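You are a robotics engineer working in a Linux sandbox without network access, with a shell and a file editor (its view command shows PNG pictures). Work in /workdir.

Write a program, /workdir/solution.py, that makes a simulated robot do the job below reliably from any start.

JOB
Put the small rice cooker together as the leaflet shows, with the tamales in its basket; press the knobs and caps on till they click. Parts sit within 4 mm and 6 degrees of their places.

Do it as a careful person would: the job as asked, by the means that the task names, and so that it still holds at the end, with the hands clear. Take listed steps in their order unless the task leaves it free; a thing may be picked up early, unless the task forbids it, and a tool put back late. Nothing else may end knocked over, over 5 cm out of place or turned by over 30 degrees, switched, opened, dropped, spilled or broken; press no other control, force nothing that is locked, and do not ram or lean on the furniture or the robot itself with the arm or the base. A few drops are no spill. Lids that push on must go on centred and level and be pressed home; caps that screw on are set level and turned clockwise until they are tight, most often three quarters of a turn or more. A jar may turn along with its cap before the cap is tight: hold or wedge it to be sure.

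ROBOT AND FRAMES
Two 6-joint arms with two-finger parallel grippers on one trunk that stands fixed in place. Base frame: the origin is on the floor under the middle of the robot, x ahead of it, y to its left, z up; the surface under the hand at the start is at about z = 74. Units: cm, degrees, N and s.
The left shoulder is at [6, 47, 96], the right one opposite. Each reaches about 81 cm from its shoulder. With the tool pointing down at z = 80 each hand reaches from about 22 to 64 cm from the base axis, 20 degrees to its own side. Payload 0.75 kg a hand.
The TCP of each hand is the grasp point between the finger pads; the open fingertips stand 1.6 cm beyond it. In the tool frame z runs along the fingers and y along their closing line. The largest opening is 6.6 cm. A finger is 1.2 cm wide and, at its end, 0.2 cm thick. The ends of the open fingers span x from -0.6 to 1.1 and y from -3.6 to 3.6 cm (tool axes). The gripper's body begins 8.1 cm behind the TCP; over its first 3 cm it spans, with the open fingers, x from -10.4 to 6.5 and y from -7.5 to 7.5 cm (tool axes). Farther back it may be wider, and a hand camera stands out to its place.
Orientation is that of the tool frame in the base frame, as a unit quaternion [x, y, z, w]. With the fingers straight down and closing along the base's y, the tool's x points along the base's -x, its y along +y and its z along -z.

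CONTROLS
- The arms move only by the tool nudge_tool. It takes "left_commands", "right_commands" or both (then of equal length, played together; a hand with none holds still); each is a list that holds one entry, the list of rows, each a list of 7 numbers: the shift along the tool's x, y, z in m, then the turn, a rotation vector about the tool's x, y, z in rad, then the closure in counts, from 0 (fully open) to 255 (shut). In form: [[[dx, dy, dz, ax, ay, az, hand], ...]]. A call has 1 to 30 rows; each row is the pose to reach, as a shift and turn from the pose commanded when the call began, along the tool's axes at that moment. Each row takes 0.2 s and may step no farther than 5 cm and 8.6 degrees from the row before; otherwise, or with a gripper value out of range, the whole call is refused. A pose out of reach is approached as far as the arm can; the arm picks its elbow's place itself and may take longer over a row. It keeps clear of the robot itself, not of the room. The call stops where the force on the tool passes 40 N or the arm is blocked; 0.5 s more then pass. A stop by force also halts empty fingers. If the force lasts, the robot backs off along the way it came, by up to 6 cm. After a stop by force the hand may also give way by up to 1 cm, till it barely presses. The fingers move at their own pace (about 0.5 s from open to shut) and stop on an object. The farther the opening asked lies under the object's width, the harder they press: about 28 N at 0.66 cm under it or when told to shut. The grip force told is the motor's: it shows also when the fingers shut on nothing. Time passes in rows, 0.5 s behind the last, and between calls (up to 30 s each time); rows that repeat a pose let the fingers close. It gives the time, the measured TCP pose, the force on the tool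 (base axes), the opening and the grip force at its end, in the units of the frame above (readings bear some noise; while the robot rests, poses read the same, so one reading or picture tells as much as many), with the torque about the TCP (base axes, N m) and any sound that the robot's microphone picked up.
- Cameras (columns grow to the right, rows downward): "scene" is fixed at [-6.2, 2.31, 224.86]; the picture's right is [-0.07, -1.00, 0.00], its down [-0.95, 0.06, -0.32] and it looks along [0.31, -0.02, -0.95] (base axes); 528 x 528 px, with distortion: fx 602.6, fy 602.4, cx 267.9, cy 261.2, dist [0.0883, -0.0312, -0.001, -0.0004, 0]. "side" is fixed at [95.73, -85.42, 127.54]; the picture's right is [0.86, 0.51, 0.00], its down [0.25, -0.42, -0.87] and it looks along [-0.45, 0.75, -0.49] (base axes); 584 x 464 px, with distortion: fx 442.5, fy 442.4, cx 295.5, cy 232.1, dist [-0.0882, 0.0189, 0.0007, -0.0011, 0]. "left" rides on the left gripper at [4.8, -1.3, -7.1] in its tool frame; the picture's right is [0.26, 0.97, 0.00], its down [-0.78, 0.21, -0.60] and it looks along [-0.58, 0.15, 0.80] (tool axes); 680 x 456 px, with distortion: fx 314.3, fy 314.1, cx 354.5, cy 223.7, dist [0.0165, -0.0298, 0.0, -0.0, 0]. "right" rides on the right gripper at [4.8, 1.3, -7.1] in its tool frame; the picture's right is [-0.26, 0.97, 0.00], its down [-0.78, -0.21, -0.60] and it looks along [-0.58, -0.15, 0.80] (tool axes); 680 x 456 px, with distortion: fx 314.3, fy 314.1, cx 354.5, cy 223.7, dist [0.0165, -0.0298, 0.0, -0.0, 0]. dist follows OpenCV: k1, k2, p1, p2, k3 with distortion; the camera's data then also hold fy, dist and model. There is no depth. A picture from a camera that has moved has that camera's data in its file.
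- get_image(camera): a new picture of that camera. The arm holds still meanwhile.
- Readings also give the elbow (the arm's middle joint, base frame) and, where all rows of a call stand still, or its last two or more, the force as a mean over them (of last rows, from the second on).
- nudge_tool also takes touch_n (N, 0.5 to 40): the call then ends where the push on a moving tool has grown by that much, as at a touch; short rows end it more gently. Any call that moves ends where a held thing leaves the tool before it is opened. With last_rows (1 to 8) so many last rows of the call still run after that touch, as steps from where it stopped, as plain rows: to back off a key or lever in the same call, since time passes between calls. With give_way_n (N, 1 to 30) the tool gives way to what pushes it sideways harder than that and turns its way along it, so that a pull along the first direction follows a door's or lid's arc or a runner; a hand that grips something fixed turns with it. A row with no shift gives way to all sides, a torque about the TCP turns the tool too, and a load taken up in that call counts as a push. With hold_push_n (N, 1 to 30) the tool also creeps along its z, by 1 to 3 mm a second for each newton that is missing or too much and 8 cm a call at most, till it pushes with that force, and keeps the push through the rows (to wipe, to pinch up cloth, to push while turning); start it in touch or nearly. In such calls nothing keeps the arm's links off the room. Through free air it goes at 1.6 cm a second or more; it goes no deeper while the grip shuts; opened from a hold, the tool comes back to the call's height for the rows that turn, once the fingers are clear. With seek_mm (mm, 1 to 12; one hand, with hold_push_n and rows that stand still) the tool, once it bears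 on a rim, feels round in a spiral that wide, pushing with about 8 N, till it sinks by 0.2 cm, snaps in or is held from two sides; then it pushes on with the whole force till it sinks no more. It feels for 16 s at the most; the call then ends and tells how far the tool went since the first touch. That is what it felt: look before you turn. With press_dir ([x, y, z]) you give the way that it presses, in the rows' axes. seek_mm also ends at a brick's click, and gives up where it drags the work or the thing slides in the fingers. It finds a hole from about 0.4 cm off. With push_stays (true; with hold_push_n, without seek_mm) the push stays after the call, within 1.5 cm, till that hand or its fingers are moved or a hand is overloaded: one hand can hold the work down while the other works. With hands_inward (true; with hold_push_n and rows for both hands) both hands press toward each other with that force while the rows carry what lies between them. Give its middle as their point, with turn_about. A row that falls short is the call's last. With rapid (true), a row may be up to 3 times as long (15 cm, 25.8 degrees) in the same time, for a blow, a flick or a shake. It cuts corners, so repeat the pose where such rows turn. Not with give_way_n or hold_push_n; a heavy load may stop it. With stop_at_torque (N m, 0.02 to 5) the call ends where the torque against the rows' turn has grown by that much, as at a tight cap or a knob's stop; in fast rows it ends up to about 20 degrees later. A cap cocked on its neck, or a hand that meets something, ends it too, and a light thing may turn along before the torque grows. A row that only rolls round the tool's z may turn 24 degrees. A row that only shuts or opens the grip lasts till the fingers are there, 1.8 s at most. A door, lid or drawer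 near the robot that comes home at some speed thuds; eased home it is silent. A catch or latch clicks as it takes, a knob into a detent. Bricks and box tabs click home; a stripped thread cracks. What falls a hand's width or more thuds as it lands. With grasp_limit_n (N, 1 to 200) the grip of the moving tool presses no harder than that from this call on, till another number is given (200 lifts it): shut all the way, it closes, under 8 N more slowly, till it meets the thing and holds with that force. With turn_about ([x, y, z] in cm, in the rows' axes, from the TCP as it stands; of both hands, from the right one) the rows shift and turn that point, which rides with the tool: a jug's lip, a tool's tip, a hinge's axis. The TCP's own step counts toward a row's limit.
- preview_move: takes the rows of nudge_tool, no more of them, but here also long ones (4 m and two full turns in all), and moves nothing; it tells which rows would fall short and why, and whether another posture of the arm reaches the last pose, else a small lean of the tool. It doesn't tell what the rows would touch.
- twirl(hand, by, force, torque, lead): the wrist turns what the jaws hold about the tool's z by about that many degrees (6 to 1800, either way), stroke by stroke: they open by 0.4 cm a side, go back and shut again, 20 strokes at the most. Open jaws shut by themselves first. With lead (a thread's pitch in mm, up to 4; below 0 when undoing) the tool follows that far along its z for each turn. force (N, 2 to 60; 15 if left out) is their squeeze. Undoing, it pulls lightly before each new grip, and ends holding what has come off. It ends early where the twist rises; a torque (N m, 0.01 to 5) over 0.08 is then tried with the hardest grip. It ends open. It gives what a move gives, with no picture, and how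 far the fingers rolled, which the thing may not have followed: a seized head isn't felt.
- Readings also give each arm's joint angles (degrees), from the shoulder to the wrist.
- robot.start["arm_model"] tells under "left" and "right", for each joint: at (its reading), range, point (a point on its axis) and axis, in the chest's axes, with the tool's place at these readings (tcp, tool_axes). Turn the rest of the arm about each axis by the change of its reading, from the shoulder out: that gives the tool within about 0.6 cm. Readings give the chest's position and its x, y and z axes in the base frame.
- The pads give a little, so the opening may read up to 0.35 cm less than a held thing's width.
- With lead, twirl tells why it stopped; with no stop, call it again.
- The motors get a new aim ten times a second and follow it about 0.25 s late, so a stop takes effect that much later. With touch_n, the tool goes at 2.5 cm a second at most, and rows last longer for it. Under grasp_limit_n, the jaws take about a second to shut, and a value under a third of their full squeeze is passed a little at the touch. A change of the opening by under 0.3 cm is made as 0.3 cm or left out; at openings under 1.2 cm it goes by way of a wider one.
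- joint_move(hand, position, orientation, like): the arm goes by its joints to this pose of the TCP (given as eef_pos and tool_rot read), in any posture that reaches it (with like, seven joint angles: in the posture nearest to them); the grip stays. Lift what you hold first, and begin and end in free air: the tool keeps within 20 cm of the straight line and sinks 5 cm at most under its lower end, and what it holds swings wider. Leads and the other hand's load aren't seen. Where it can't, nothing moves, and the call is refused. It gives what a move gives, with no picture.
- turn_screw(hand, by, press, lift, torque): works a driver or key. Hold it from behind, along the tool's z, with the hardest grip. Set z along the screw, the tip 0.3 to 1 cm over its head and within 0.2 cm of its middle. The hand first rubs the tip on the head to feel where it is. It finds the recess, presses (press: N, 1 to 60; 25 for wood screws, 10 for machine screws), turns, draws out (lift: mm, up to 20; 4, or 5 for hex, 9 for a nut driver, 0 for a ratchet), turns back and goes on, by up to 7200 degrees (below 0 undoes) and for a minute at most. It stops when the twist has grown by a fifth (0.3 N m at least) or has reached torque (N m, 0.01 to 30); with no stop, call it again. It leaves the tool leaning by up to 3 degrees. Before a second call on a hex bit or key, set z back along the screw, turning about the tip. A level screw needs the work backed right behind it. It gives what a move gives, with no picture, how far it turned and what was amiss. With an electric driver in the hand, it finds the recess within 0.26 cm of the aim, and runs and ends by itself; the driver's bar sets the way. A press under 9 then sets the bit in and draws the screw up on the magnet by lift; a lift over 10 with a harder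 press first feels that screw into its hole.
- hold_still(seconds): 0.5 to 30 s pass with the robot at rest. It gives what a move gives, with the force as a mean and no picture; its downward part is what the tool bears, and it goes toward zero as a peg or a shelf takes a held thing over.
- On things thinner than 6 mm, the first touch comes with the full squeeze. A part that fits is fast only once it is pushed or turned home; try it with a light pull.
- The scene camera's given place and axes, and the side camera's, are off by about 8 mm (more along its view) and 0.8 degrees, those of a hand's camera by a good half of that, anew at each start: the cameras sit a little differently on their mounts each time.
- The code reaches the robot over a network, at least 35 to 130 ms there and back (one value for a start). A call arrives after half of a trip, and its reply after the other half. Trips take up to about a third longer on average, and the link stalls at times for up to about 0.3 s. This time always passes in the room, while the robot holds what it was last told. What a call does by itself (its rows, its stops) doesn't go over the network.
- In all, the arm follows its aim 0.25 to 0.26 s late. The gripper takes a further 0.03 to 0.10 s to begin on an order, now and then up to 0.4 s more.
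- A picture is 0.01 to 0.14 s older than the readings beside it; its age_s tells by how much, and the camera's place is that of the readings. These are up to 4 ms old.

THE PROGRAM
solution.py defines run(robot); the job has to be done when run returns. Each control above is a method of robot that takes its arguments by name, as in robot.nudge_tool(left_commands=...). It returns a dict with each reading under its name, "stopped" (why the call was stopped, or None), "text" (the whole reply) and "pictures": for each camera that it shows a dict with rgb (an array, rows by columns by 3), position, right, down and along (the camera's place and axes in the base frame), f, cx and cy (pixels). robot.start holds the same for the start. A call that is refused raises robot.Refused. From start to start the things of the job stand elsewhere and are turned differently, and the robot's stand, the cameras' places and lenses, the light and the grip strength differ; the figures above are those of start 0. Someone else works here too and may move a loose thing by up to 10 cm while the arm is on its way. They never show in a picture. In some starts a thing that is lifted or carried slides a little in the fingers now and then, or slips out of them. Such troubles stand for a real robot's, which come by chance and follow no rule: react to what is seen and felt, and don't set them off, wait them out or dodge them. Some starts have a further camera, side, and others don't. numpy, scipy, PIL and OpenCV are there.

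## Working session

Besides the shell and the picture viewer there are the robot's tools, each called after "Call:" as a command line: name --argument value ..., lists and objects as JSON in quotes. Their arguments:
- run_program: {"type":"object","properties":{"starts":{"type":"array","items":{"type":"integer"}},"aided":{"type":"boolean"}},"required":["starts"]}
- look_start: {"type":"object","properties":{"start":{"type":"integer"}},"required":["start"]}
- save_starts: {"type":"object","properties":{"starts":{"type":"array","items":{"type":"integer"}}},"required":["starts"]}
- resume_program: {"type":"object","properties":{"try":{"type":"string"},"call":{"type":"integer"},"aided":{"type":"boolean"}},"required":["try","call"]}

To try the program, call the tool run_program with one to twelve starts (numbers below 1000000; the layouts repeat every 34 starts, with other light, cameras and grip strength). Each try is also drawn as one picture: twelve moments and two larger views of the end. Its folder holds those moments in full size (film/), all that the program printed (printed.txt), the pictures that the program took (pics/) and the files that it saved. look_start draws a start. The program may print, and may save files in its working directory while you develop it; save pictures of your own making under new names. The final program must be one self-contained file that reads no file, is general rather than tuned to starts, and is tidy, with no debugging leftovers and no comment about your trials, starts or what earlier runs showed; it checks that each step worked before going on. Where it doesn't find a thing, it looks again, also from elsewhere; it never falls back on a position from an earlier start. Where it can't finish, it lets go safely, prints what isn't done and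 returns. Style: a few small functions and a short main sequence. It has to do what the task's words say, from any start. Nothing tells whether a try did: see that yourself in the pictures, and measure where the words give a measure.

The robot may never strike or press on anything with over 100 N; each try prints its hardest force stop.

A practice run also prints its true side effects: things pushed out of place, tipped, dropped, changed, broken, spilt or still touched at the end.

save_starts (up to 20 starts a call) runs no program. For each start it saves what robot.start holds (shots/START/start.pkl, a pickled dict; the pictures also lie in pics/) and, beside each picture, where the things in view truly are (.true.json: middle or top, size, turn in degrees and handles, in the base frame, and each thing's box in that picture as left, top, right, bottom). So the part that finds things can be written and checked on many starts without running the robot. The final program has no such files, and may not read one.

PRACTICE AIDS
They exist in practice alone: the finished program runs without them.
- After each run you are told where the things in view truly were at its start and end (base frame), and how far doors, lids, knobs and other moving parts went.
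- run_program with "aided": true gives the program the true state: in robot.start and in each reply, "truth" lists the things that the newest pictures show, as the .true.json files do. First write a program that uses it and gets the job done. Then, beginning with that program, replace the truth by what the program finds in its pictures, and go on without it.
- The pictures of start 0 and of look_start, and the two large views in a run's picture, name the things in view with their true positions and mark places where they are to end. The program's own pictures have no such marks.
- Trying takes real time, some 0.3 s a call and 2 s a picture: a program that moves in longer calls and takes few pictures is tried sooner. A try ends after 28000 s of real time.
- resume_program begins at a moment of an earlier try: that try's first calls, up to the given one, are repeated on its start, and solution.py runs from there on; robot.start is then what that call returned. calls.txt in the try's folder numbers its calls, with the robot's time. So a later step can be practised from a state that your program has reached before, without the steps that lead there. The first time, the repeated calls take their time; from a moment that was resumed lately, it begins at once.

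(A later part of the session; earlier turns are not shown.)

```bash
cd /workdir && cat src/d_belief.py src/e_arm.py
```

```text
# ---------------------------------------------------------------- what is where, and how surely

class Node:
    """A pose relative to a parent node, or to the base frame."""

    def __init__(self, local, parent=None):
        self.local, self.parent = local, parent

    @property
    def pose(self):
        return self.parent.pose @ self.local if self.parent else self.local

    def rides_on(self, node):
        return self is node or bool(self.parent and self.parent.rides_on(node))

    def motions(self):
        """The twists, in the parent's axes, that go with the node's six unknowns."""
        return np.eye(6)

    def correct(self, step):
        self.local = twisted(self.local, step)


class Thing(Node):
    def __init__(self, name, local, parent=None, shape=None):
        super().__init__(local, parent)
        self.name, self.shape = name, shape or SHAPES[name]
        self.step, self.placings, self.clicked, self.failures = None, 0, False, []


class Belief:
    """A Kalman filter over nodes, fed by fitting outlines to the edges in pictures."""

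    def __init__(self):
        self.slots, self.cov, self.random = {}, np.zeros((0, 0)), np.random.default_rng(0)

    def doubt(self, node, deviations, keep=0.0):
        """Makes the node uncertain by six deviations, or by rows of twists; `keep` is the share of the old error that stays."""
        if node not in self.slots:
            self.slots[node] = slice(len(self.cov), len(self.cov) + 6)
            self.cov = np.pad(self.cov, (0, 6))
        slot = self.slots[node]
        self.cov[slot] *= keep
        self.cov[:, slot] *= keep
        twists = np.diag(deviations) if np.ndim(deviations) == 1 else np.array(deviations)
        self.cov[slot, slot] += twists.T @ twists
        return node

    def save(self):
        return self.cov.copy(), [(node, dict(vars(node))) for node in self.slots]

    def restore(self, saved):
        self.cov = saved[0].copy()
        for node, state in saved[1]:
            vars(node).update(state)

    def correct(self, step):
        for node, slot in self.slots.items():
            node.correct(step[slot])

    def jacobian(self, node):
        """How the node twists about the base frame's origin for each unknown."""
        result = np.zeros((6, len(self.cov)))
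        while node:
            if node in self.slots:
                own = np.kron(np.eye(2), node.parent.pose[:3, :3] if node.parent else np.eye(3)) @ node.motions()
                own[:3] += np.cross(node.pose[:3, 3], own[3:].T).T
                result[:, self.slots[node]] = own
            node = node.parent
        return result

    def pixel_jacobian(self, view, thing, points, normals):
        """How far the thing's points move along the pixel normals for each unknown."""
        pixels = view.project(points)
        slope = np.stack([np.sum((view.project(points + 0.01 * d) - pixels) * normals, 1) for d in np.eye(3)], 1) / 0.01
        return np.hstack([slope, np.cross(points, slope)]) @ (self.jacobian(thing) - self.jacobian(view.camera))

    def update(self, jacobian, residual, deviations):
        spreads = jacobian @ self.cov @ jacobian.T + np.diag(np.square(deviations))
        gain = np.linalg.solve(spreads, jacobian @ self.cov).T
        self.correct(gain @ residual)
        self.cov = self.cov - gain @ spreads @ gain.T

    def level(self, node, height):
        """Takes in that the node stands level on its parent, at this height."""
        residual = np.array([height - node.local[2, 3], node.local[1, 2], -node.local[0, 2]])
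        self.update(np.eye(len(self.cov))[self.slots[node]][2:5], residual, spread(0.03, 0.15)[2:5])

    def follow(self, views):
        for view in views:
            if view.camera in self.slots:
                view.pose = view.camera.pose

    def lock(self, view, thing, others):
        """Looks for the thing as widely as it is uncertain, and moves the belief there."""
        self.follow([view])
        points, pixels, normals, weight = view.outline(thing, others)
        if len(points) > 15:
            jacobian = self.pixel_jacobian(view, thing, np.tile(points.mean(0), (2, 1)), np.eye(2))
            reach = min(3 * np.linalg.eigvalsh(jacobian @ self.cov @ jacobian.T).max() ** 0.5, 110)
            if reach > 6:
                self.update(jacobian, view.best_shift(pixels, normals, weight, reach), [1 + 0.04 * reach] * 2)
                self.follow([view])

    def measure(self, views, things, others, reach):
        """For all outline samples: their jacobian, their weight, and the edges (offsets, strengths) within reach."""
        self.follow(views)
        rows = []
        for view, thing in itertools.product(views, things):
            points, pixels, normals, weight = view.outline(thing, others)
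            if len(points) > 3:
                scale = view.focal[0] / np.linalg.norm(points - view.pose[:3, 3], axis=1)
                weight = weight / (1 + weight.sum() / 100) / (1 + (scale / 20) ** 2)
                rows.append((self.pixel_jacobian(view, thing, points, normals), weight, *view.peaks(pixels, normals, reach)))
        return [np.concatenate(column) for column in zip(*rows)]

    def grope(self, views, things, others, reach=30):
        """The step, of very many within the doubt, that lays most of the things' outlines on edges."""
        found = self.measure(views, things, others, reach)
        if not found:
            return 0.0
        jacobian, weight, _, strength = found
        root = np.linalg.cholesky(self.cov)
        left, sizes, right = np.linalg.svd(jacobian @ root, full_matrices=False)
        ways, rows = (left * sizes)[:, :12], np.arange(len(weight))
        nearby = np.lib.stride_tricks.sliding_window_view(np.pad(strength ** 2, ((0, 0), (10, 10))), 19, 1)
        trials = 1.2 * self.random.normal(size=(6000, ways.shape[1]))
        for width in (4, 3, 2.3, 1.8, 1.4, 1.2):
            profile = (nearby * np.exp(-0.5 * np.square(np.arange(-9, 10) / width))).max(2)
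            cells = np.rint(trials @ ways.T).astype(int).clip(-reach - 1, reach + 1) + reach + 1
            score = 400 * profile[rows, cells] @ weight / (weight.sum() + 10) - 0.5 * np.sum(trials ** 2, 1)
            best = trials[np.argsort(-score)[:200]]
            jitter = np.minimum(0.35 * width / (ways.std(0) + 1e-6), 0.5) * self.random.normal(size=(15, *best.shape))
            trials = np.vstack([best, *(best + jitter)])
        return root @ right[:12].T @ best[0]

    def fit(self, views, things, others, reaches=(6, 3, 2), moved=0.0):
        """Lays the things' outlines on the edges that lie within reach (pixels) of them, after a first step."""
        prior = information = np.linalg.inv(self.cov)
        moved = moved + np.zeros(len(prior))
        self.correct(moved)
        for reach in reaches:
            found = self.measure(views, things, others, reach)
            if not found:
                break
            jacobian, weight, offsets, strength = found
            step = np.zeros(len(prior))
            for width in reach * np.array([0.5, 0.45, 0.4, 0.35, 0.3, 0.27]):
                likely = strength * np.exp(-0.5 * ((offsets - (jacobian @ step)[:, None]) / width) ** 2)
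                total = likely.sum(1) + 1e-9
                trust = weight * total / (total + 0.15) / (2 * width ** 2 + 2)
                information = (jacobian.T * trust) @ jacobian + prior
                pull = jacobian.T @ (trust * (likely * offsets).sum(1) / total) - prior @ moved
                step = np.linalg.solve(information, pull)
            self.correct(step)
            moved += step
        self.cov = np.linalg.inv(information)
        self.follow(views)
# ---------------------------------------------------------------- arms

UPPER_ARM, FOREARM, HAND = 30.59, 30.0, 20.0
JOINT_AXES = (EZ, EY, EY, EZ, EY, EZ)
JOINT_RANGE = np.array([[-170, -85, 12, -171, 12, -171], [170, 81, 162, 171, 124, 171]])
STIFFNESS = np.array([160, 240, 300, 55, 110, 50])  # N m per rad
WIDEST = 6.59
PAD = np.array([0.35, 0, 1.0])


def links(q):
    """The frames of the six joints and of the tool, relative to the shoulder, for stacks of joint angles."""
    frames = [np.eye(4)]
    for i, (axis, length) in enumerate(zip(JOINT_AXES, (0, 0, UPPER_ARM, FOREARM, 0, 0))):
        frames.append(frames[-1] @ frame(length * EZ, turn(axis, q[..., i])))
    return frames[1:] + [frames[-1] @ frame(HAND * EZ)]


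def joint_angles(tool):
    """The elbow-up joint angles for stacks of tool poses relative to the shoulder; NaN beyond reach."""
    wrist = tool[..., :3, 3] - HAND * tool[..., :3, 2]
    span = np.linalg.norm(wrist, axis=-1)
    span = np.where((span < UPPER_ARM + FOREARM) & (span > 5), span, np.nan)
    lift = np.degrees(np.arccos((UPPER_ARM ** 2 + span ** 2 - FOREARM ** 2) / (2 * UPPER_ARM * span)))
    elbow = np.degrees(np.arccos((span ** 2 - UPPER_ARM ** 2 - FOREARM ** 2) / (2 * UPPER_ARM * FOREARM)))
    waist, shoulder = heading(wrist), angle(wrist, EZ) - lift
    hand = turn(EY, -shoulder - elbow) @ turn(EZ, -waist) @ tool[..., :3, :3]
    return np.stack([waist, shoulder, elbow, heading(hand[..., 2]), angle(hand[..., 2], EZ),
                     heading(hand[..., 2, :] * [-1, 1, 1])], -1)


def pointing(azimuth, tilt, roll=0.0):
    """A tool rotation whose fingers lean from straight down toward the azimuth, the camera beneath them."""
    return turn(EZ, azimuth) @ turn(EY, np.subtract(180, tilt)) @ turn(EZ, roll)


def lead(q, drift):
    """How far the command has to lead each joint against its sag, and its friction in the way it drifts."""
    out = UPPER_ARM * np.sin(np.radians(q[1])) + FOREARM * np.sin(np.radians(q[1] + q[2]))
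    sag = np.array([0, 0.044 * out - 0.7, 0.45, 0, 0.3, 0])
    friction = np.array([0.14, 0.023 * out, 0.35, 0.25, 0.25, 0.2])
    return friction * drift - sag


def hand_balls(opening, side):
    """Rows of x, y, z and radius that cover the hand in the tool frame, with some room round its bulky parts."""
    balls = [(5.5, -1.45 * side, -7.8, 1.75), (4.3, -side, -10.2, 2)] + [(0, 0, z, 3.8) for z in (-12.5, -15, -18)]
    balls += [(x, y, -9, 1.8) for x in (-0.7, 0.7) for y in np.linspace(-6.4, 6.4, 7)]
    balls += [(x, y, z, 2.2) for x in (-9, -6.5) for y in (-1, 1) for z in (-11, -13)]
    for finger in (1, -1):
        balls += [(x, finger * (opening / 2 + 1.5), z, 1.25) for x in (-1.4, 1.4) for z in (-4.6, -6.6)]
        for up in (0.1, 0.7, 1.5, 2.4, 3.5, 4.8):
            radius = 0.1 + 0.167 * up
            balls += [(x, finger * (opening / 2 + 0.1 + 0.263 * up), 1.64 - up, radius + 0.04 * up)
                      for x in (radius - 0.12 - 0.355 * up, 0.88 + 0.204 * up - radius)]
    return np.array(balls)


class Joints(Node):
    """The way from shoulder to tool; its unknowns are the offsets of the joints' readings."""

    def __init__(self, parent):
        self.parent, self.read, self.offsets = parent, np.zeros(6), np.zeros(6)

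    @property
    def local(self):
        return links(self.read + self.offsets)[-1]

    def motions(self):
        *joints, tool = links(self.read + self.offsets)
        axes = [joint[:3, :3] @ axis for joint, axis in zip(joints, JOINT_AXES)]
        return np.array([np.r_[np.cross(a, tool[:3, 3] - joint[:3, 3]), a] for joint, a in zip(joints, axes)]).T

    def correct(self, step):
        self.offsets = self.offsets + np.degrees(step)


class Arm:
    """One arm with its hand and camera. Poses are true ones; joint angles are as the motors read them."""

    def __init__(self, robot, belief, name):
        self.robot, self.belief, self.name, self.side = robot, belief, name, 1 if name == "left" else -1
        self.shoulder = frame(np.add(robot.start["chest position"], (6, 47 * self.side, 0)))
        self.base = belief.doubt(Node(self.shoulder), spread(0.9, (0.25, 0.25, 0.01)))
        self.joints = belief.doubt(Joints(self.base), np.radians([1.2, 1.2, 1.5, 3, 3, 3]))
        self.tool = belief.doubt(Node(np.eye(4), self.joints), spread(0.1, 0.25))
        self.pinch = belief.doubt(Node(frame(PAD), self.tool), spread(0.1, 1))
        self.drift, self.bias, self.grip, self.reply = np.zeros(6), np.zeros(6), 0, robot.start
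        self.partner, self.held, self.grasp, self.clicked, self.snags = None, None, None, False, 0
        self.joints.read = self.arrived = joint_angles(inv(self.shoulder) @ self.read_pose())
        mount = inv(self.read_pose()) @ camera_pose(robot.start["pictures"][name])
        self.camera = belief.doubt(Node(mount, self.tool), spread(0.5, 0.3))

    def reading(self, what):
        return self.reply[f"{self.name}_{what}"]

    def read_pose(self):
        return frame(self.reading("eef_pos"), Rotation.from_quat(self.reading("tool_rot")).as_matrix())

    @property
    def q(self):
        return self.joints.read

    def stand(self, q):
        """Takes note of new joint angles; the small error that the arm's model leaves fades as it moves."""
        keep = np.exp(-np.abs(q - self.q) @ [1, 1, 1, 0.4, 0.4, 0.3] / 60)
        self.joints.read = q
        self.tool.local = twisted(np.eye(4), keep * twist_between(np.eye(4), self.tool.local))
        self.belief.doubt(self.tool, spread(0.1, 0.25) * np.sqrt(1.01 - keep ** 2), keep)

    def solve(self, poses):
        return joint_angles(inv(self.base.pose) @ poses @ inv(self.tool.local)) - self.joints.offsets

    def pose_at(self, q):
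        return self.base.pose @ links(q + self.joints.offsets)[-1] @ self.tool.local

    def balls(self, q, opening):
        """Centres and radii of balls that cover the arm, for stacks of joint angles."""
        frames, hand = links(q + self.joints.offsets), hand_balls(opening, self.side)
        shoulder, elbow, wrist, tool = (self.base.pose @ frames[i] for i in (1, 2, 4, 6))
        steps = np.linspace(0, 1, 8)[:, None]
        limbs = [a[..., None, :3, 3] * (1 - steps) + b[..., None, :3, 3] * steps for a, b in ((shoulder, elbow), (elbow, wrist))]
        return np.concatenate([apply(tool @ self.tool.local, hand[:, :3]), *limbs], -2), np.r_[hand[:, 3], [6] * 8, [4.5] * 8]

    def send(self, poses, **options):
        """One call through command poses that are given relative to the present command."""
        rows = [[*(pose[:3, 3] / 100), *Rotation.from_matrix(pose[:3, :3]).as_rotvec(), self.grip] for pose in poses]
        reply = self.robot.nudge_tool(**{f"{self.name}_commands": [np.array(rows, float).tolist()]}, **options)
        for arm in (self, self.partner):
            arm.reply = reply
            q = joint_angles(inv(arm.shoulder) @ arm.read_pose())
            if not np.isnan(q).any():
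                arm.stand(q)
        self.arrived = self.q
        self.clicked |= any(sound in str(self.reply.get("heard")) for sound in ("snap", "click"))
        if self.reply.get("heard"):  # DBG
            note("heard", self.reply["heard"])  # DBG
        if self.reply["stopped"]:
            self.drift, self.bias = np.zeros(6), np.zeros(6)
            raise Trouble(f"the {self.name} arm was stopped: {self.reply['stopped']}")

    def command(self, commands, pace):
        """Moves the command through these joint angles, the first being the present ones."""
        poses = links(evenly(np.array(commands), pace))[-1]
        for first in range(0, len(poses) - 1, 29):
            part = inv(poses[first]) @ poses[first + 1:first + 30]
            self.send([*part, part[-1]])

    def go(self, path, pace=1.0):
        """Goes through the joint angles of the path, leading each joint by its friction."""
        commands = [self.arrived + lead(self.arrived, self.drift)]
        for before, q in zip([self.q, *path], path):
            self.drift = np.clip(self.drift + (q - before) / 0.04, -1, 1)
            commands += [before + lead(before, self.drift), q + lead(q, self.drift)]
        self.command(commands, pace)

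    def push(self, force):
        """Bends the soft joints so that the pads press straight down with this force on what bears them."""
        motions = self.joints.motions()
        lever = motions[:3] + np.cross(motions[3:].T, self.joints.local[:3, :3] @ PAD).T
        before, self.bias = self.bias, np.degrees(-force * lever[2] / 100 / STIFFNESS)
        self.command([self.q + before, self.q + self.bias], 0.35)

    def line(self, goal):
        """The joint angles along a straight way to a pose."""
        start = self.tool.pose
        twist = twist_between(start, goal)
        count = int(np.linalg.norm(twist * [1, 1, 1, 15, 15, 15])) + 1
        path = self.solve(np.array([twisted(start, twist * (i + 1) / count) for i in range(count)]))
        if not np.all((path > JOINT_RANGE[0] - 4) & (path < JOINT_RANGE[1] + 3)):
            raise Trouble(f"the {self.name} arm cannot reach there")
        return path

    def move(self, goal, pace=0.35):
        self.go(self.line(goal), pace)

    def lag(self, goal):
        """From where the pads would be at the goal to where they are."""
        return apply(self.tool.pose, PAD) - apply(goal, PAD)

    def set_fingers(self, opening, **options):
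        self.grip = float(np.clip(255 * (1 - opening / WIDEST), 0, 255))
        for _ in range(3):
            with contextlib.suppress(Trouble):
                return self.send([np.eye(4)] * 2, **options)

    @property
    def opening(self):
        return self.reading("opening")


def evenly(path, pace):
    """Joint angles along the path, a row apart, with a soft start and end."""
    path = np.concatenate([np.linspace(a, b, 6, endpoint=False) for a, b in zip(path, path[1:])] + [path[-1:]])
    poses = links(path)[-1]
    shift = np.linalg.norm(np.diff(poses[:, :3, 3], axis=0), axis=1)
    swing = Rotation.from_matrix((inv(poses[:-1]) @ poses[1:])[:, :3, :3]).magnitude()
    way = np.r_[0, np.cumsum(np.maximum(shift / 4.0, np.degrees(swing) / 7.5) / pace + 1e-9)]
    speed = np.convolve(np.ones(int(way[-1]) + 1), np.ones(1 if way[-1] < 1 else 3))
    marks = np.r_[0, np.cumsum(speed)] / speed.sum() * way[-1]
    return np.stack([np.interp(marks, way, joint) for joint in path.T], 1)
```

```bash
cd /workdir && cat src/f_find.py src/g_plan.py
```

```text
# ---------------------------------------------------------------- finding things

# mean and deviation of lightness, redness and blueness (see View.colours)
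WHITE = (0.40, -0.17, 0.23), (0.22, 0.10, 0.10)
GREY = (0.17, -0.16, 0.26), (0.20, 0.09, 0.10)
BLACK = (-1.15, -0.13, 0.28), (0.40, 0.15, 0.20)
GREEN = (-0.45, -0.60, -0.32), (0.45, 0.18, 0.18)
BLUE = (-0.20, -0.50, 0.62), (0.45, 0.17, 0.20)
RED = (-0.60, 0.85, 0.00), (0.45, 0.35, 0.25)
ORANGE = (-0.30, 0.45, -0.55), (0.40, 0.20, 0.25)
MAIZE = (0.08, -0.02, -0.17), (0.32, 0.07, 0.08)
BARE = (-0.10, 0.00, -0.05), (0.60, 0.12, 0.15)

# Half length and half width from above, height, and the least turn after which it looks the same (0: round).
Kind = namedtuple("Kind", "colour length width height period")
KINDS = {
    "body": Kind(WHITE, 9.2, 9.2, 11.5, 360), "basket": Kind(GREEN, 8.3, 8.3, 5.0, 180),
    "pot": Kind(BLACK, 7.5, 7.5, 9.4, 0), "outer lid": Kind(WHITE, 8.9, 8.9, 2.4, 360),
    "inner lid": Kind(GREY, 8.4, 8.4, 1.0, 0), "drip cup": Kind(BLUE, 2.3, 2.3, 4.8, 0),
    "vent cap": Kind(GREEN, 1.45, 1.45, 1.7, 0), "button cap": Kind(ORANGE, 1.05, 1.05, 1.6, 0),
    "float valve": Kind(RED, 0.8, 0.8, 2.7, 0), "paddle holder": Kind(BLACK, 2.0, 2.0, 6.1, 0),
    "lid knob": Kind(BLACK, 1.9, 1.9, 2.2, 0), "paddle": Kind(GREY, 0.9, 0.9, 17.0, 180),
    "timer knob": Kind(GREY, 1.35, 1.35, 1.8, 0), "tamale": Kind(MAIZE, 3.9, 1.3, 2.2, 180),
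    "leaflet": Kind(WHITE, 21, 21, 30, 360),
    "paddle socket": Kind(BLACK, 0.9, 0.9, 3.45, 0), "valve socket": Kind(BLACK, 0.5, 0.5, 1.0, 0),
}
BIG = ("body", "basket", "pot", "outer lid", "inner lid")
TOP_HEAVY = ("paddle", "float valve")
FIXTURES = ("leaflet", "paddle socket", "valve socket")
WHOLE_TABLE = (22, -68), (84, 68)

# A way to rest on the table: the pose over the middle of its footprint, that footprint at some heights,
# the turns that have to be tried, and how likely it is.
Stance = namedtuple("Stance", "pose length width heights yaws odds")


def stances(name):
    kind = KINDS[name]
    if name == "leaflet":
        return [Stance(frame(rotation=turn(EY, 28.6)), 0, 0, [10], np.arange(-15, 16, 5), 1.0)]
    heights = np.arange(kind.height - 0.2, 1.5, -3.5) if name.startswith("paddle") else [kind.height - 0.2]
    yaws = np.arange(0, kind.period + 1e-3, 4 if name in BIG else 12)
    standing = Stance(np.eye(4), kind.length, kind.width, heights, yaws, 1.0)
    on_side = frame((-kind.height / 2, 0, kind.width), turn(EY, 90) @ turn(EZ, 90))
    lying = Stance(on_side, kind.height / 2, kind.width, [1.5 * kind.width], np.arange(0, 360, 15), 0.9)
    return [standing] if name in (*BIG, *FIXTURES, "tamale") else [standing, lying]


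def oblong(stance):
    return stance.length > stance.width + 1


def likeness(colours, name):
    mean, deviation = np.float32(KINDS[name].colour if name in KINDS else BARE)
    return np.exp(-0.5 * np.square((colours - mean) / deviation).sum(-1))


def colour_maps(views, masks, name, grid, heights):
    """For each place of the grid: how much the views see the thing's colour at these heights, and how much they see."""
    sums = 0.0
    for view, mask in zip(views, masks):
        layers = np.float32(np.dstack([mask * likeness(view.colours, name), mask]))
        sharpness = np.minimum(view.focal[0] / np.linalg.norm(grid - view.pose[:3, 3], axis=2) / 8, 1) ** 2
        for height in heights:
            pixels = view.project(grid + height * EZ)
            sums += sample(layers, pixels) * (sharpness * view.shows(pixels) / len(heights) / len(views))[..., None]
    return np.float32(sums)


def contrast(maps, stance, yaw, cell, wall):
    """How much more of the colour lies on the footprint than just round it, wherever it is laid."""
    reach = int((max(stance.length, stance.width) + 1.5) / cell)
    x, y = (np.dstack(np.mgrid[-reach:reach + 1, -reach:reach + 1][::-1] * cell) @ turn(EZ, yaw)[:2, :2]).transpose(2, 0, 1)
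    outside = np.hypot((np.abs(x) - abs(stance.length - stance.width)).clip(0), y) - stance.width
    inner, outer = (cv2.filter2D(maps, -1, np.float32(zone / zone.sum()))
                    for zone in ((outside < 0) & (outside > -wall), (outside > 0.3) & (outside < 1.4)))
    return inner[..., 0] / (inner[..., 1] + 0.02) - 0.8 * outer[..., 0] / (outer[..., 1] + 0.005)


def coloured_places(name, stance, views, masks, area):
    """The places whose colours look most like the thing."""
    cell = 0.6 if name in BIG else 0.35
    grid = table_grid(cell, *area)
    maps = colour_maps(views, masks, name, grid, stance.heights)
    yaws = np.arange(0, 180, 10 if oblong(stance) else 180)
    scores = np.array([contrast(maps, stance, yaw, cell, 1.5 if name == "body" else 99) for yaw in yaws])
    best = scores.max(0)
    for _ in range(3 if name in BIG else 10):
        spot = np.unravel_index(best.argmax(), best.shape)
        if best[spot] > max(0.03, 0.25 * scores.max()):
            for reverse in (0, 180) if oblong(stance) and stance.odds < 1 else (0,):
                yield upright(grid[spot], yaws[scores[:, spot[0], spot[1]].argmax()] + reverse)
        best[np.linalg.norm(grid - grid[spot], axis=2) < max(3, stance.length)] = 0


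class Guess:
    """A thing put on trial at some place, with the views that show that place best."""

    def __init__(self, name, stance, place, views, others):
        self.stance, self.anchor, self.large = stance, Node(place), name in BIG or name == "leaflet"
        self.thing, middle = Thing(name, stance.pose, self.anchor), place[:3, 3] + EZ * stance.heights[0] / 2
        self.views = sorted((view for view in views if view.shows(view.project(middle))),
                            key=lambda view: np.linalg.norm(view.pose[:3, 3] - middle) / view.focal[0])[:5]
        self.others = [other for other in others if np.linalg.norm(other.pose[:3, 3] - middle) < 25]
        self.score = self.slide(3.5 if self.large else 2.1, 21)

    def slide(self, reach, count):
        """Moves along the table to where the edges fit best, and tells how much speaks for that place."""
        steps = np.linspace(-reach, reach, count)
        slides = np.dstack([*np.meshgrid(steps, steps), np.zeros((count, count))]).reshape(-1, 3)
        score = np.zeros(len(slides))
        for view in self.views:
            points, pixels, normals, weight = (column[::2] for column in view.outline(self.thing, self.others))
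            if len(points):
                rates = np.stack([view.project(points + d) - pixels for d in np.eye(3)], 1)
                coarse = self.large and np.abs(rates[0]).max() > 5
                score += weight @ (view.edginess(pixels[:, None] + slides @ rates, normals, coarse)[0] - 0.2)
        score = cv2.GaussianBlur(score.reshape(count, count), (0, 0), 0.7)
        self.anchor.local = shifted(self.anchor.local, slides[score.argmax()])
        return score.max()

    def settle(self, reaches):
        belief = Belief()
        belief.doubt(self.anchor, spread((0.6, 0.6, 0.2), looseness(self.thing.name) / (1 if len(self.views) > 1 else 3)))
        seen = self.views, [self.thing], self.others
        belief.fit(*seen, reaches, 0.0 if self.large else belief.grope(*seen))

    def refine(self):
        self.settle((7, 4) if self.large else (4,))
        place, turns = self.anchor.local, []
        for yaw in [0] if oblong(self.stance) or self.thing.name == "leaflet" else self.stance.yaws:
            self.anchor.local = place @ upright((0, 0, 0), yaw)
            turns.append((self.slide(0, 1) if self.large else self.slide(1, 11), self.anchor.local))
        self.anchor.local = max(turns, key=lambda option: option[0])[1]
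        self.settle((5, 3, 2))
        middle = apply(self.thing.pose, [[0, 0, min(KINDS[self.thing.name].height / 2, 3)]])
        apart = all(other.shape.distance(apply(inv(other.pose), middle))[0] > 0 for other in self.others)
        seen = self.views, self.thing, self.others
        self.score = apart * self.stance.odds * agreement(*seen) - max(0.25 - tint(*seen), 0)
        return self


def agreement(views, thing, others):
    """The share of the thing's outline that lies on edges, over the views; little outline counts for less."""
    shares, amounts = np.array([view.support(thing, others) for view in views] + [(0, 8)]).T
    return shares @ amounts / amounts.sum()


def tint(views, thing, others):
    """How much of the thing's colour lies just inside its outline."""
    inside = []
    for view in views:
        points, pixels, normals, weight = view.outline(thing, others)
        depth = np.maximum(0.4 * view.focal[0] / np.linalg.norm(points - view.pose[:3, 3], axis=1), 2.5)
        if np.any(weight == 1):
            inside.extend(likeness(sample(view.colours, (pixels - depth[:, None] * normals)[weight == 1]), thing.name))
    return np.mean(inside) if inside else 0.0


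def looseness(name):
    """How far a thing may tilt (degrees) where it lies on the edge of a mat, and how far it may be turned."""
    return np.array([1, 1, 0]) * min(6, 9 / KINDS[name].length) + [0, 0, 10]


def find(name, views, others, area=WHOLE_TABLE, everywhere=False):
    """The best guess for a thing that is none of the others, and its score. Goes by colour, or tries everywhere."""
    masks = [view.without([apply(other.pose, hull) for other in others for hull in other.shape.hulls()], 2)
             for view in views]
    best, score = None, 0.0
    for stance in stances(name):
        if everywhere:
            spots = table_grid(7 if name in BIG or name == "leaflet" else 4, *area).reshape(-1, 3)
            places = [upright(spot, yaw) for spot in spots for yaw in (stance.yaws if name == "leaflet" else [0])]
        else:
            places = coloured_places(name, stance, views, masks, area)
        guesses = sorted((Guess(name, stance, place, views, others) for place in places), key=lambda guess: -guess.score)
        for guess in guesses[:4]:
            if guess.views and score < 0.52 and guess.refine().score > score:
                best, score = Thing(name, guess.thing.pose), guess.score
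        if score >= 0.52 or everywhere:
            break
    return best, score


def find_mats(views, things):
    """A map, in cm, of where no bare wood is; what the things hide is taken to be like its surroundings."""
    masks = [view.without([apply(t.pose, hull) for t in things for hull in t.shape.hulls()], 2) for view in views]
    maps = colour_maps(views, masks, "table", table_grid(1), [0])
    maps /= maps[..., 1:] + 0.005
    maps = cv2.GaussianBlur(maps, (0, 0), 0.7) + 0.05 * cv2.GaussianBlur(maps, (0, 0), 5)
    return maps[..., 0] < 0.35 * maps[..., 1]
# ---------------------------------------------------------------- planning

BACK_OFF = 5.0
ROUND = np.arange(0, 360, 10)

# Where the pads can take a part: points with their azimuths and costs, the width, and how much wider the fingers let go.
Hold = namedtuple("Hold", "points azimuths costs width room")
Move = namedtuple("Move", "cost arm grasp target final")


def round_hold(height, radius, offsets=(0,)):
    points = np.vstack([turn(EZ, ROUND) @ (offset, 0, height) for offset in offsets])
    return Hold(points, np.tile(ROUND, len(offsets)), 1.5 * np.hypot(*points.T[:2]), 2 * radius, 1.6)


def wall_hold(height, radius, thickness):
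    points = turn(EZ, ROUND) @ (radius, 0, height)
    return Hold(np.vstack([points, points]), np.r_[ROUND + 90, ROUND - 90], np.zeros(2 * len(ROUND)), thickness, 2.2)


def length_hold(height, width):
    along = np.tile((0, -1, 1, -2, 2), 2)
    return Hold(along[:, None] * EX + height * EZ, np.repeat([0, 180], 5), 0.05 * along ** 2, width, 0.7)


HOLDS = {
    "timer knob": round_hold(1.45, 1.35), "button cap": round_hold(1.38, 1.05), "vent cap": round_hold(1.4, 1.45),
    "lid knob": round_hold(1.4, 1.9), "float valve": round_hold(2.35, 0.79), "drip cup": round_hold(4.35, 2.29),
    "paddle holder": round_hold(5.6, 1.99), "paddle": round_hold(8.0, 0.9, (0, 0.3, -0.3)),
    "inner lid": round_hold(2.6, 0.8), "outer lid": round_hold(3.55, 1.7), "tamale": length_hold(1.7, 2.7),
    "pot": wall_hold(8.5, 7.4, 0.2), "basket": wall_hold(3.7, 8.245, 0.25), "body": wall_hold(9.8, 8.52, 1.4),
}


@functools.cache
def grasps(name):
    """All tool poses, in the part's frame, in which it can be held, and how little each is liked."""
    hold, tilts = HOLDS[name], np.arange(-175, 180, 5)[:, None]
    poses = frame(hold.points, pointing(hold.azimuths, tilts)) @ frame(-PAD)
    return poses.reshape(-1, 4, 4), (np.square((tilts - 20) / 70) + hold.costs).ravel()


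def gaps(centres, radii, things, floor=TABLE + 0.4):
    """For stacks of balls: the least distance, up to 3 cm, from the things, the table, the wall and the platform."""
    points, shape = centres.reshape(-1, 3), centres.shape[:-1]
    (x, y, z), radii = points.T, np.broadcast_to(radii, shape).ravel()
    least = np.minimum(np.min([z - floor, 62.5 - y, np.maximum(x - 19.3, z - 83.5)], 0) - radii, 3)
    for thing in things:
        corners, reach = apply(thing.pose, thing.shape.corners), radii[:, None] + 3
        near = np.all((points > corners.min(0) - reach) & (points < corners.max(0) + reach), 1)
        if near.any():
            least[near] = np.minimum(least[near], thing.shape.distance(apply(inv(thing.pose), points[near])) - radii[near])
    return least.reshape(shape).min(-1)


def strain(q):
    """How awkward joint angles are; infinite where they cannot be reached."""
    spare = np.minimum(q - JOINT_RANGE[0], JOINT_RANGE[1] - q)
    cost = np.sum(np.square((1 - spare / (10, 6, 30, 50, 15, 40)).clip(0)), -1) + np.square((3.4 - q[..., 2] / 7).clip(0))
    return np.where(np.all(spare > 0, -1), cost, np.inf)


def lowest(name, pose):
    return apply(pose, SHAPES[name].corners)[:, 2].min()


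def grasp_costs(arm, name, pose, holds, rise, things):
    """For a part at a pose: the cost of each grasp, with room to lift the part and to back off."""
    tools = pose @ holds
    ways = [tools, shifted(tools, rise * EZ), tools @ frame(-2 * EZ), tools @ frame(-BACK_OFF * EZ)]
    cost, least = np.where(tools[:, 2, 2] < -0.2, 0.0, np.inf), np.full(len(tools), 3.0)
    for way in ways:
        ok = np.isfinite(cost)
        cost[ok] = np.maximum(cost[ok], strain(arm.solve(way[ok])))
    floor = min(lowest(name, pose), TABLE + 0.4)
    for way, part in zip(ways, (pose, shifted(pose, rise * EZ), pose, pose)):
        ok = np.isfinite(cost) & (least > 0.1)
        if ok.any():
            centres, radii = arm.balls(arm.solve(way[ok]), HOLDS[name].width + HOLDS[name].room)
            radii -= 0.2 * (radii < 0.3)
            least[ok] = np.minimum(least[ok], gaps(centres, radii, [*things, Thing(name, part)], floor))
    return np.where(least > 0.1, cost + (6 if name == "tamale" else 2) * np.square((1 - least / 0.7).clip(0)), np.inf)


def first_costs(arms, part, lift, things):
    """For each arm the cost of taking the part up in each grasp; grasps like those that failed cost more."""
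    holds, dislike = grasps(part.name)
    return [dislike + grasp_costs(arm, part.name, part.pose, holds, lift, things)
            + sum(1.5 * np.exp(-np.square(angle(holds[:, :3, 2], move.grasp[:3, 2]) / 25))
                  for move in part.failures if move.arm is arm) for arm in arms]


def best_move(arms, name, holds, first, targets, rise, things):
    """The cheapest way to one of the (pose, cost) targets, given each arm's cost for taking up each grasp."""
    best = Move(np.inf, None, None, None, True)
    for (target, extra), (arm, costs) in itertools.product(sorted(targets, key=lambda t: t[1]), zip(arms, first)):
        ok = np.flatnonzero(costs + extra < best.cost)
        if len(ok):
            total = costs[ok] + extra + grasp_costs(arm, name, target, holds[ok], rise, things)
            if total.min() < best.cost:
                best = Move(total.min(), arm, holds[ok[total.argmin()]], target, True)
    return best


def plan(arms, part, lift, targets, rise, things, rests):
    """The next move for a part: straight to a target or, where that is awkward, to a rest on the table."""
    (holds, dislike), name = grasps(part.name), part.name
    first = first_costs(arms, part, lift, things)
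    best = best_move(arms, name, holds, first, targets, rise, things)
    if best.cost < 3.0 + min(extra for _, extra in targets) or np.isinf(first).all():
        return best
    last = [dislike + np.min([extra + grasp_costs(arm, name, target, holds, rise, things) for target, extra in targets], 0)
            for arm in arms]
    for count, rest in enumerate(rests):
        onward = best_move(arms, name, holds, last, [(rest, 2.0)], 2, things).cost
        if onward < best.cost:
            move = best_move(arms, name, holds, first, [(rest, onward)], 2, things)
            best = move._replace(final=False) if move.cost < best.cost else best
        if best.cost < 2.5 + np.min(first) + np.min(last) + 0.01 * count:
            break
    return best


def route(arm, goal, clearance):
    """Joint angles by which the arm gets to those of the goal clear of everything, or None."""
    ends = np.array([arm.q, goal])
    poses, room, stops = arm.pose_at(ends), clearance(ends), ends

    def spare(q):
        """The clearances at these joint angles, leaving out where it is as tight as at a nearby end of the way."""
        away, free = np.linalg.norm(arm.pose_at(q)[:, None, :3, 3] - poses[:, :3, 3], axis=2), clearance(q)
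        return np.where(free > (room - 0.2 + 0.15 * away).min(1), 3, free)

    @functools.cache
    def margin(i, j):
        count = int(np.abs(stops[i] - stops[j]) @ [1, 1, 0.8, 0.3, 0.4, 0.2] / 1.2) + 2
        return spare(np.linspace(stops[i], stops[j], count)).min()

    for pose in poses:
        inward = unit((arm.shoulder[:3, 3] - pose[:3, 3]) * [1, 1, 0])
        shifts = np.array(list(itertools.product((3, 7, 12, 18, 25), (0, 5, 12), (0, -8, 8))))
        q = arm.solve(shifted(pose, shifts @ [EZ, inward, np.cross(EZ, inward)]))
        stops = np.vstack([stops, q[np.isfinite(strain(q))]])
    for least in (1.8, 1.0, 0.3):
        usable = spare(stops) > least
        lengths = np.where(usable & usable[:, None], np.linalg.norm(stops - stops[:, None], axis=2) + 8, np.inf)
        while (onto := dijkstra(lengths, indices=1, return_predecessors=True)[1])[0] >= 0:
            way = [0]
            while way[-1] != 1:
                way.append(onto[way[-1]])
            tight = next((leg for leg in zip(way, way[1:]) if margin(*sorted(leg)) <= least), None)
            if tight is None:
                return stops[way[1:]]
            lengths[tight, tight[::-1]] = np.inf
```

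```bash
cd /workdir && cat src/h_cell.py
```

```text
# ---------------------------------------------------------------- the robot at its table

# Spots for the left hand (mirrored for the right): x, y, z, azimuth and tilt.
REST, TUCKED = (22, 28, 106, -45, 0), (7, 19, 104, -88, 0)
TOUR = ((34, 20, 102, -45, 10), (20, 16, 102, -20, 0), (38, 6, 103, -10, 15), (45, 22, 104, -85, 15),
        (52, 42, 102, -40, 0), (36, 48, 101, -80, 10), (22, 46, 101, 0, 0))
SURE, FAIR, FAINT = 0.4, 0.3, 0.22


def spot(arm, x, y, z, azimuth, tilt):
    return joint_angles(inv(arm.shoulder) @ frame((x, y * arm.side, z), pointing(azimuth * arm.side, tilt)))


class Cell:
    """The two arms, the things on the table and the belief that ties them together."""

    def __init__(self, robot):
        self.robot, self.belief, self.things, self.lost = robot, Belief(), [], set()
        self.mats = self.bounds = None
        self.arms = [Arm(robot, self.belief, name) for name in ("left", "right")]
        self.arms[0].partner, self.arms[1].partner = self.arms[::-1]
        self.overhead = self.belief.doubt(Node(camera_pose(robot.start["pictures"]["scene"])), spread(1, 0.8))

    def named(self, name):
        return [thing for thing in self.things if thing.name == name]

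    def others(self, thing):
        return [other for other in self.things if other is not thing]

    def clearance(self, arm, q):
        """For stacks of joint angles: how far the arm and its load keep from everything."""
        centres, radii = arm.balls(q, arm.opening)
        if arm.held:
            points, sizes = arm.held.shape.skin
            points = apply(arm.pose_at(q) @ inv(arm.tool.pose) @ arm.held.pose, points)
            centres, radii = np.concatenate([centres, points], 1), np.r_[radii, sizes]
        partner, sizes = arm.partner.balls(arm.partner.q, WIDEST)
        apart = np.linalg.norm(centres[:, :, None] - partner[sizes > 1.5], axis=3) - sizes[sizes > 1.5] - radii[:, None]
        return np.minimum(gaps(centres, radii, self.others(arm.held)), apart.min((1, 2)) - 3)

    def travel(self, arm, goal):
        """Takes the arm to these joint angles, round whatever is in the way."""
        if not np.isfinite(goal).all():
            raise Trouble(f"the {arm.name} arm cannot reach there")
        if np.abs(goal - arm.q).max() > 2:
            way = route(arm, goal, functools.partial(self.clearance, arm))
            if way is None:
                raise Trouble(f"the {arm.name} arm has no clear way")
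            for stop in way:
                arm.go([stop])

    def withdraw(self, arm):
        self.travel(arm, spot(arm, *REST))

    def picture(self, arm=None):
        name = arm.name if arm else "scene"
        return self.robot.get_image(camera=name)["pictures"][name]

    def align(self, arm, pictures):
        """Fits the camera's mount to the fingers, which stand out dark and sharp in the mean of its pictures."""
        mean = np.float32(np.mean([picture["rgb"] for picture in pictures], 0))
        view = View({**pictures[0], "rgb": mean}, arm.camera)
        fingers = Thing("fingers", np.eye(4), arm.tool, finger_edges(arm.opening))
        points, _, normals, _ = view.outline(fingers, [])
        shifts, steps = 0.1 * np.mgrid[-12:13, -12:13, -18:19].reshape(3, -1).T, []
        for batch in np.array_split(shifts @ arm.tool.pose[:3, :3].T, 25):
            pixels = view.project(points - batch[:, None])
            steps.extend(np.abs(sample(mean, pixels + 3 * normals) - sample(mean, pixels - 3 * normals)).sum((1, 2)))
        arm.camera.local = shifted(arm.camera.local, shifts[np.argmax(steps)])
        for _ in range(4):
            self.belief.fit([view], [fingers], [], (4, 2))

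    def view(self, arm=None, picture=None):
        """A picture, a new one if none is given, from a hand or from overhead, less the arms."""
        view = View(picture or self.picture(arm), arm.camera if arm else self.overhead)
        for seen in self.arms:
            if seen is arm:
                view.free = view.without([apply(arm.tool.pose, hull) for hull in finger_hulls(arm.opening)], 5)
            else:
                view.cover(*seen.balls(seen.q, seen.opening))
        return view

    def register(self, view):
        """Corrects the arm's model from one picture of known things, however far off it still is."""
        belief, things, before, outcomes = self.belief, self.things, self.belief.save(), []
        belief.follow([view])
        amounts = {thing: view.outline(thing, things)[3].sum() for thing in things if thing.name in BIG}
        seen = sorted((thing for thing in amounts if amounts[thing] > 30), key=lambda thing: -amounts[thing])
        for first in range(len(seen)):
            for thing in seen[first:] + seen[:first]:
                belief.lock(view, thing, things)
            belief.fit([view], seen, things, (10, 6, 3, 2))
            shares, sizes = np.array([view.support(thing, things) for thing in seen]).T
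            outcomes.append((shares @ sizes / (sizes.sum() + 8), belief.save()))
            belief.restore(before)
            if outcomes[-1][0] > 0.55:
                break
        share, state = max(outcomes, key=lambda outcome: outcome[0], default=(0, before))
        belief.restore(state if share > 0.42 else before)
        belief.follow([view])
        return share > 0.42

    def discover(self, name, views, least, slack=0.3, **where):
        """Adds the thing to the known ones if the views show it."""
        thing, score = find(name, views, self.things, **where)
        note("find", name, round(score, 2))  # DBG
        if score > least:
            self.things.append(thing)
            self.put(thing, thing.pose, slack)
        return score > least

    def put(self, thing, pose, slack=0.3):
        """Takes the thing to rest on the table in about this pose; a small one that seems level is level."""
        tilt = looseness(thing.name)[0] / 2 if pose[2, 2] > 0.7 else 7
        if tilt > 1.9 and pose[2, 2] > np.cos(np.radians(4.5)):
            pose, tilt = upright(pose[:3, 3], heading(pose[:3, 0])), 0.5
        thing.parent, thing.local = None, pose
        self.attach(thing, None, spread((slack, slack, 0.2), (tilt, tilt, 3)))
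        self.lost.discard(thing)

    def survey(self):
        """Calibrates the arms against the big parts on a tour of the table, and finds everything in its pictures."""
        belief, shots = self.belief, []
        for arm in self.arms:
            arm.go([spot(arm, *REST)])
            arm.go([spot(arm, *TUCKED)])
        overhead = self.view()
        self.discover("leaflet", [overhead], FAIR, 5, area=((64, -36), (86, 50)), everywhere=True)
        for name in BIG:
            self.discover(name, [overhead], SURE, 5)
        belief.fit([overhead], self.things, self.things, (3, 2))
        for arm in self.arms:
            tour = []
            for place in (REST, *TOUR, REST):
                arm.go([spot(arm, *place)])
                tour += [(arm.q, self.picture(arm))] if place in TOUR else []
            self.align(arm, [picture for _, picture in tour])
            now = arm.q
            for q, picture in tour:
                arm.stand(q)
                view = self.view(arm, picture)
                shots.append((arm, q, view, self.register(view)))
            arm.stand(now)
        for name in BIG:
            if not self.named(name):
                self.discover(name, [view for *_, view, good in shots if good], SURE)
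        for arm, q, view, _ in shots:
            now = arm.q
            arm.stand(q)
            self.register(view)
            arm.stand(now)
        belief.fit([overhead], self.things, self.things, (3, 2))
        views = [overhead] + [view for *_, view, _ in shots]
        for name in (*KINDS, "tamale", "tamale"):
            if name == "tamale" or name != "leaflet" and not self.named(name):
                self.discover(name, views, FAIR if name in FIXTURES else FAINT)
        self.mats = find_mats(views, self.things)
        taken = np.vstack([apply(thing.pose, thing.shape.corners[thing.shape.corners[:, 2] < 1])[:, :2] for thing in self.things])
        self.bounds = np.array([taken.min(0), taken.max(0)]).clip((24, -58), (72, 58))

    def track(self, views, thing):
        """Finds the thing in the views, anywhere within its doubt. Tells how well it fits."""
        belief, rolls, outcomes = self.belief, [0], []
        if thing.name == "paddle":
            rolls += [-14, 14, -28, 28]
            belief.doubt(thing, [np.r_[0, 0, 0, 0.1 * thing.local[:3, 2]], spread(0.05, 0)], 1)
        before = belief.save()
        for roll in rolls:
            for guides in ([], views, views[::-1][:1]):
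                thing.local = thing.local @ upright((0, 0, 0), roll)
                for view in guides:
                    belief.lock(view, thing, self.things)
                belief.fit(views, [thing], self.things, (4, 2.5), belief.grope(views, [thing], self.things))
                share = max(agreement([view], thing, self.things) for view in views)
                outcomes.append((agreement(views, thing, self.things) - abs(roll) / 1000, share, belief.save()))
                belief.restore(before)
                if outcomes[-1][0] > 0.5:
                    break
        note("rolls", np.array([o[0] for o in outcomes])) if len(rolls) > 1 else 0  # DBG
        _, share, state = max(outcomes, key=lambda outcome: outcome[0])
        belief.restore(state if share > FAINT else before)
        belief.follow(views)
        return share

    def refresh(self, views):
        """Fits everything that the views show near where it is believed to be."""
        for thing in self.things:
            if thing.parent is None:
                self.belief.doubt(thing, spread((0.03, 0.03, 0.005), (0.02, 0.02, 0.1 * (KINDS[thing.name].period > 0))), 1)
        self.belief.follow(views)
        seen = [thing for thing in self.things
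                if thing.name != "leaflet" and max(view.support(thing, self.things, 4)[0] for view in views) > SURE]
        self.belief.fit(views, seen, self.things, (6, 3, 2))

    def attach(self, thing, parent, deviations):
        """From now on the thing moves with this node."""
        thing.local = inv(parent.pose) @ thing.pose if parent else thing.pose
        thing.parent = parent
        self.belief.doubt(thing, deviations * ([1] * 5 + [KINDS[thing.name].period > 0]) + 1e-3)

    def search(self, thing):
        """Finds a thing that is not where it was, from more and more places, which differ from time to time."""
        last, views, known = thing.pose[:3, 3], [], self.others(thing)
        places = TOUR + self.belief.random.uniform(-1, 1, np.shape(TOUR)) * (3, 3, 1, 15, 4) + (0, 0, 1, 0, 4)
        stops = sorted(itertools.product(self.arms, places), key=lambda stop: np.linalg.norm(
            apply(stop[0].pose_at(spot(stop[0], *stop[1])), (-10, 0, 25))[:2] - last[:2]))
        for count, (arm, place) in enumerate(stops, 1):
            with contextlib.suppress(Trouble):
                self.withdraw(arm.partner)
                if arm.opening < WIDEST - 0.3:
                    self.withdraw(arm)
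                    arm.set_fingers(WIDEST)
                self.travel(arm, spot(arm, *place))
                views.append(self.view(arm))
                self.refresh(views[-1:])
            if count in (2, 4, 8, len(stops)) and views:
                area = (np.maximum(last[:2] - 14, WHOLE_TABLE[0]), last[:2] + 14) if count < 8 else WHOLE_TABLE
                found, score = find(thing.name, views, [other for other in known if not other.rides_on(thing)], area)
                note("search", thing.name, count, round(score, 2))  # DBG
                if score > (SURE if count < len(stops) else FAIR):
                    self.things = [*known, thing]
                    return self.put(thing, found.pose)
        raise Trouble(f"the {thing.name} is nowhere to be seen")

    def on_mat(self, points):
        """Which of the points are over a mat."""
        x, y = np.rint(points[..., :2] - WHOLE_TABLE[0]).astype(int).T
        return self.mats[y.clip(0, len(self.mats) - 1), x.clip(0, self.mats.shape[1] - 1)].T

    def rests(self, part, near=(35, 0), ghosts=()):
        """Poses in which the part can be put down on a free place, level unless it is big; its own place first."""
        others, options = [*self.others(part), *ghosts], []
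        for stance in stances(part.name):
            standing = stance.odds == 1
            if standing != (part.pose[2, 2] > 0.7) and standing == (part.name in TOP_HEAVY):
                continue
            margin = min(stance.length, 6) + 0.3
            places = np.vstack([table_grid(2.5, self.bounds[0] + margin, self.bounds[1] - margin).reshape(-1, 3), part.pose[:3, 3]])
            disc = np.vstack([turn(EZ, ROUND) @ EX * share for share in (1, 0.7, 0.35)])
            mat = self.on_mat(places[:, None] + disc * (stance.length + 1.5 * (part.name not in BIG)))
            places[:, 2] = TABLE + 0.4 * mat.any(1)
            room = np.vstack([disc * stance.length + height * EZ for height in (1.5, 7.5)])
            places = places[(gaps(places[:, None] + room, 0.5, others, 0) > 1.5) & (mat.all(1) | ~mat.any(1) | (part.name in BIG))]
            away = np.linalg.norm(places[:, None, :2] - [near, part.pose[:2, 3]], axis=2)
            order = np.where(away[:, 1] < 0.1, 0, away[:, 0])
            yaws = range(0, 360, 60 if standing and not KINDS[part.name].period else 30)
            options += [(order[i], [upright(places[i], yaw) @ stance.pose for yaw in yaws]) for i in np.argsort(order)[:50]]
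        return [pose for _, poses in sorted(options, key=lambda option: option[0]) for pose in poses]
```

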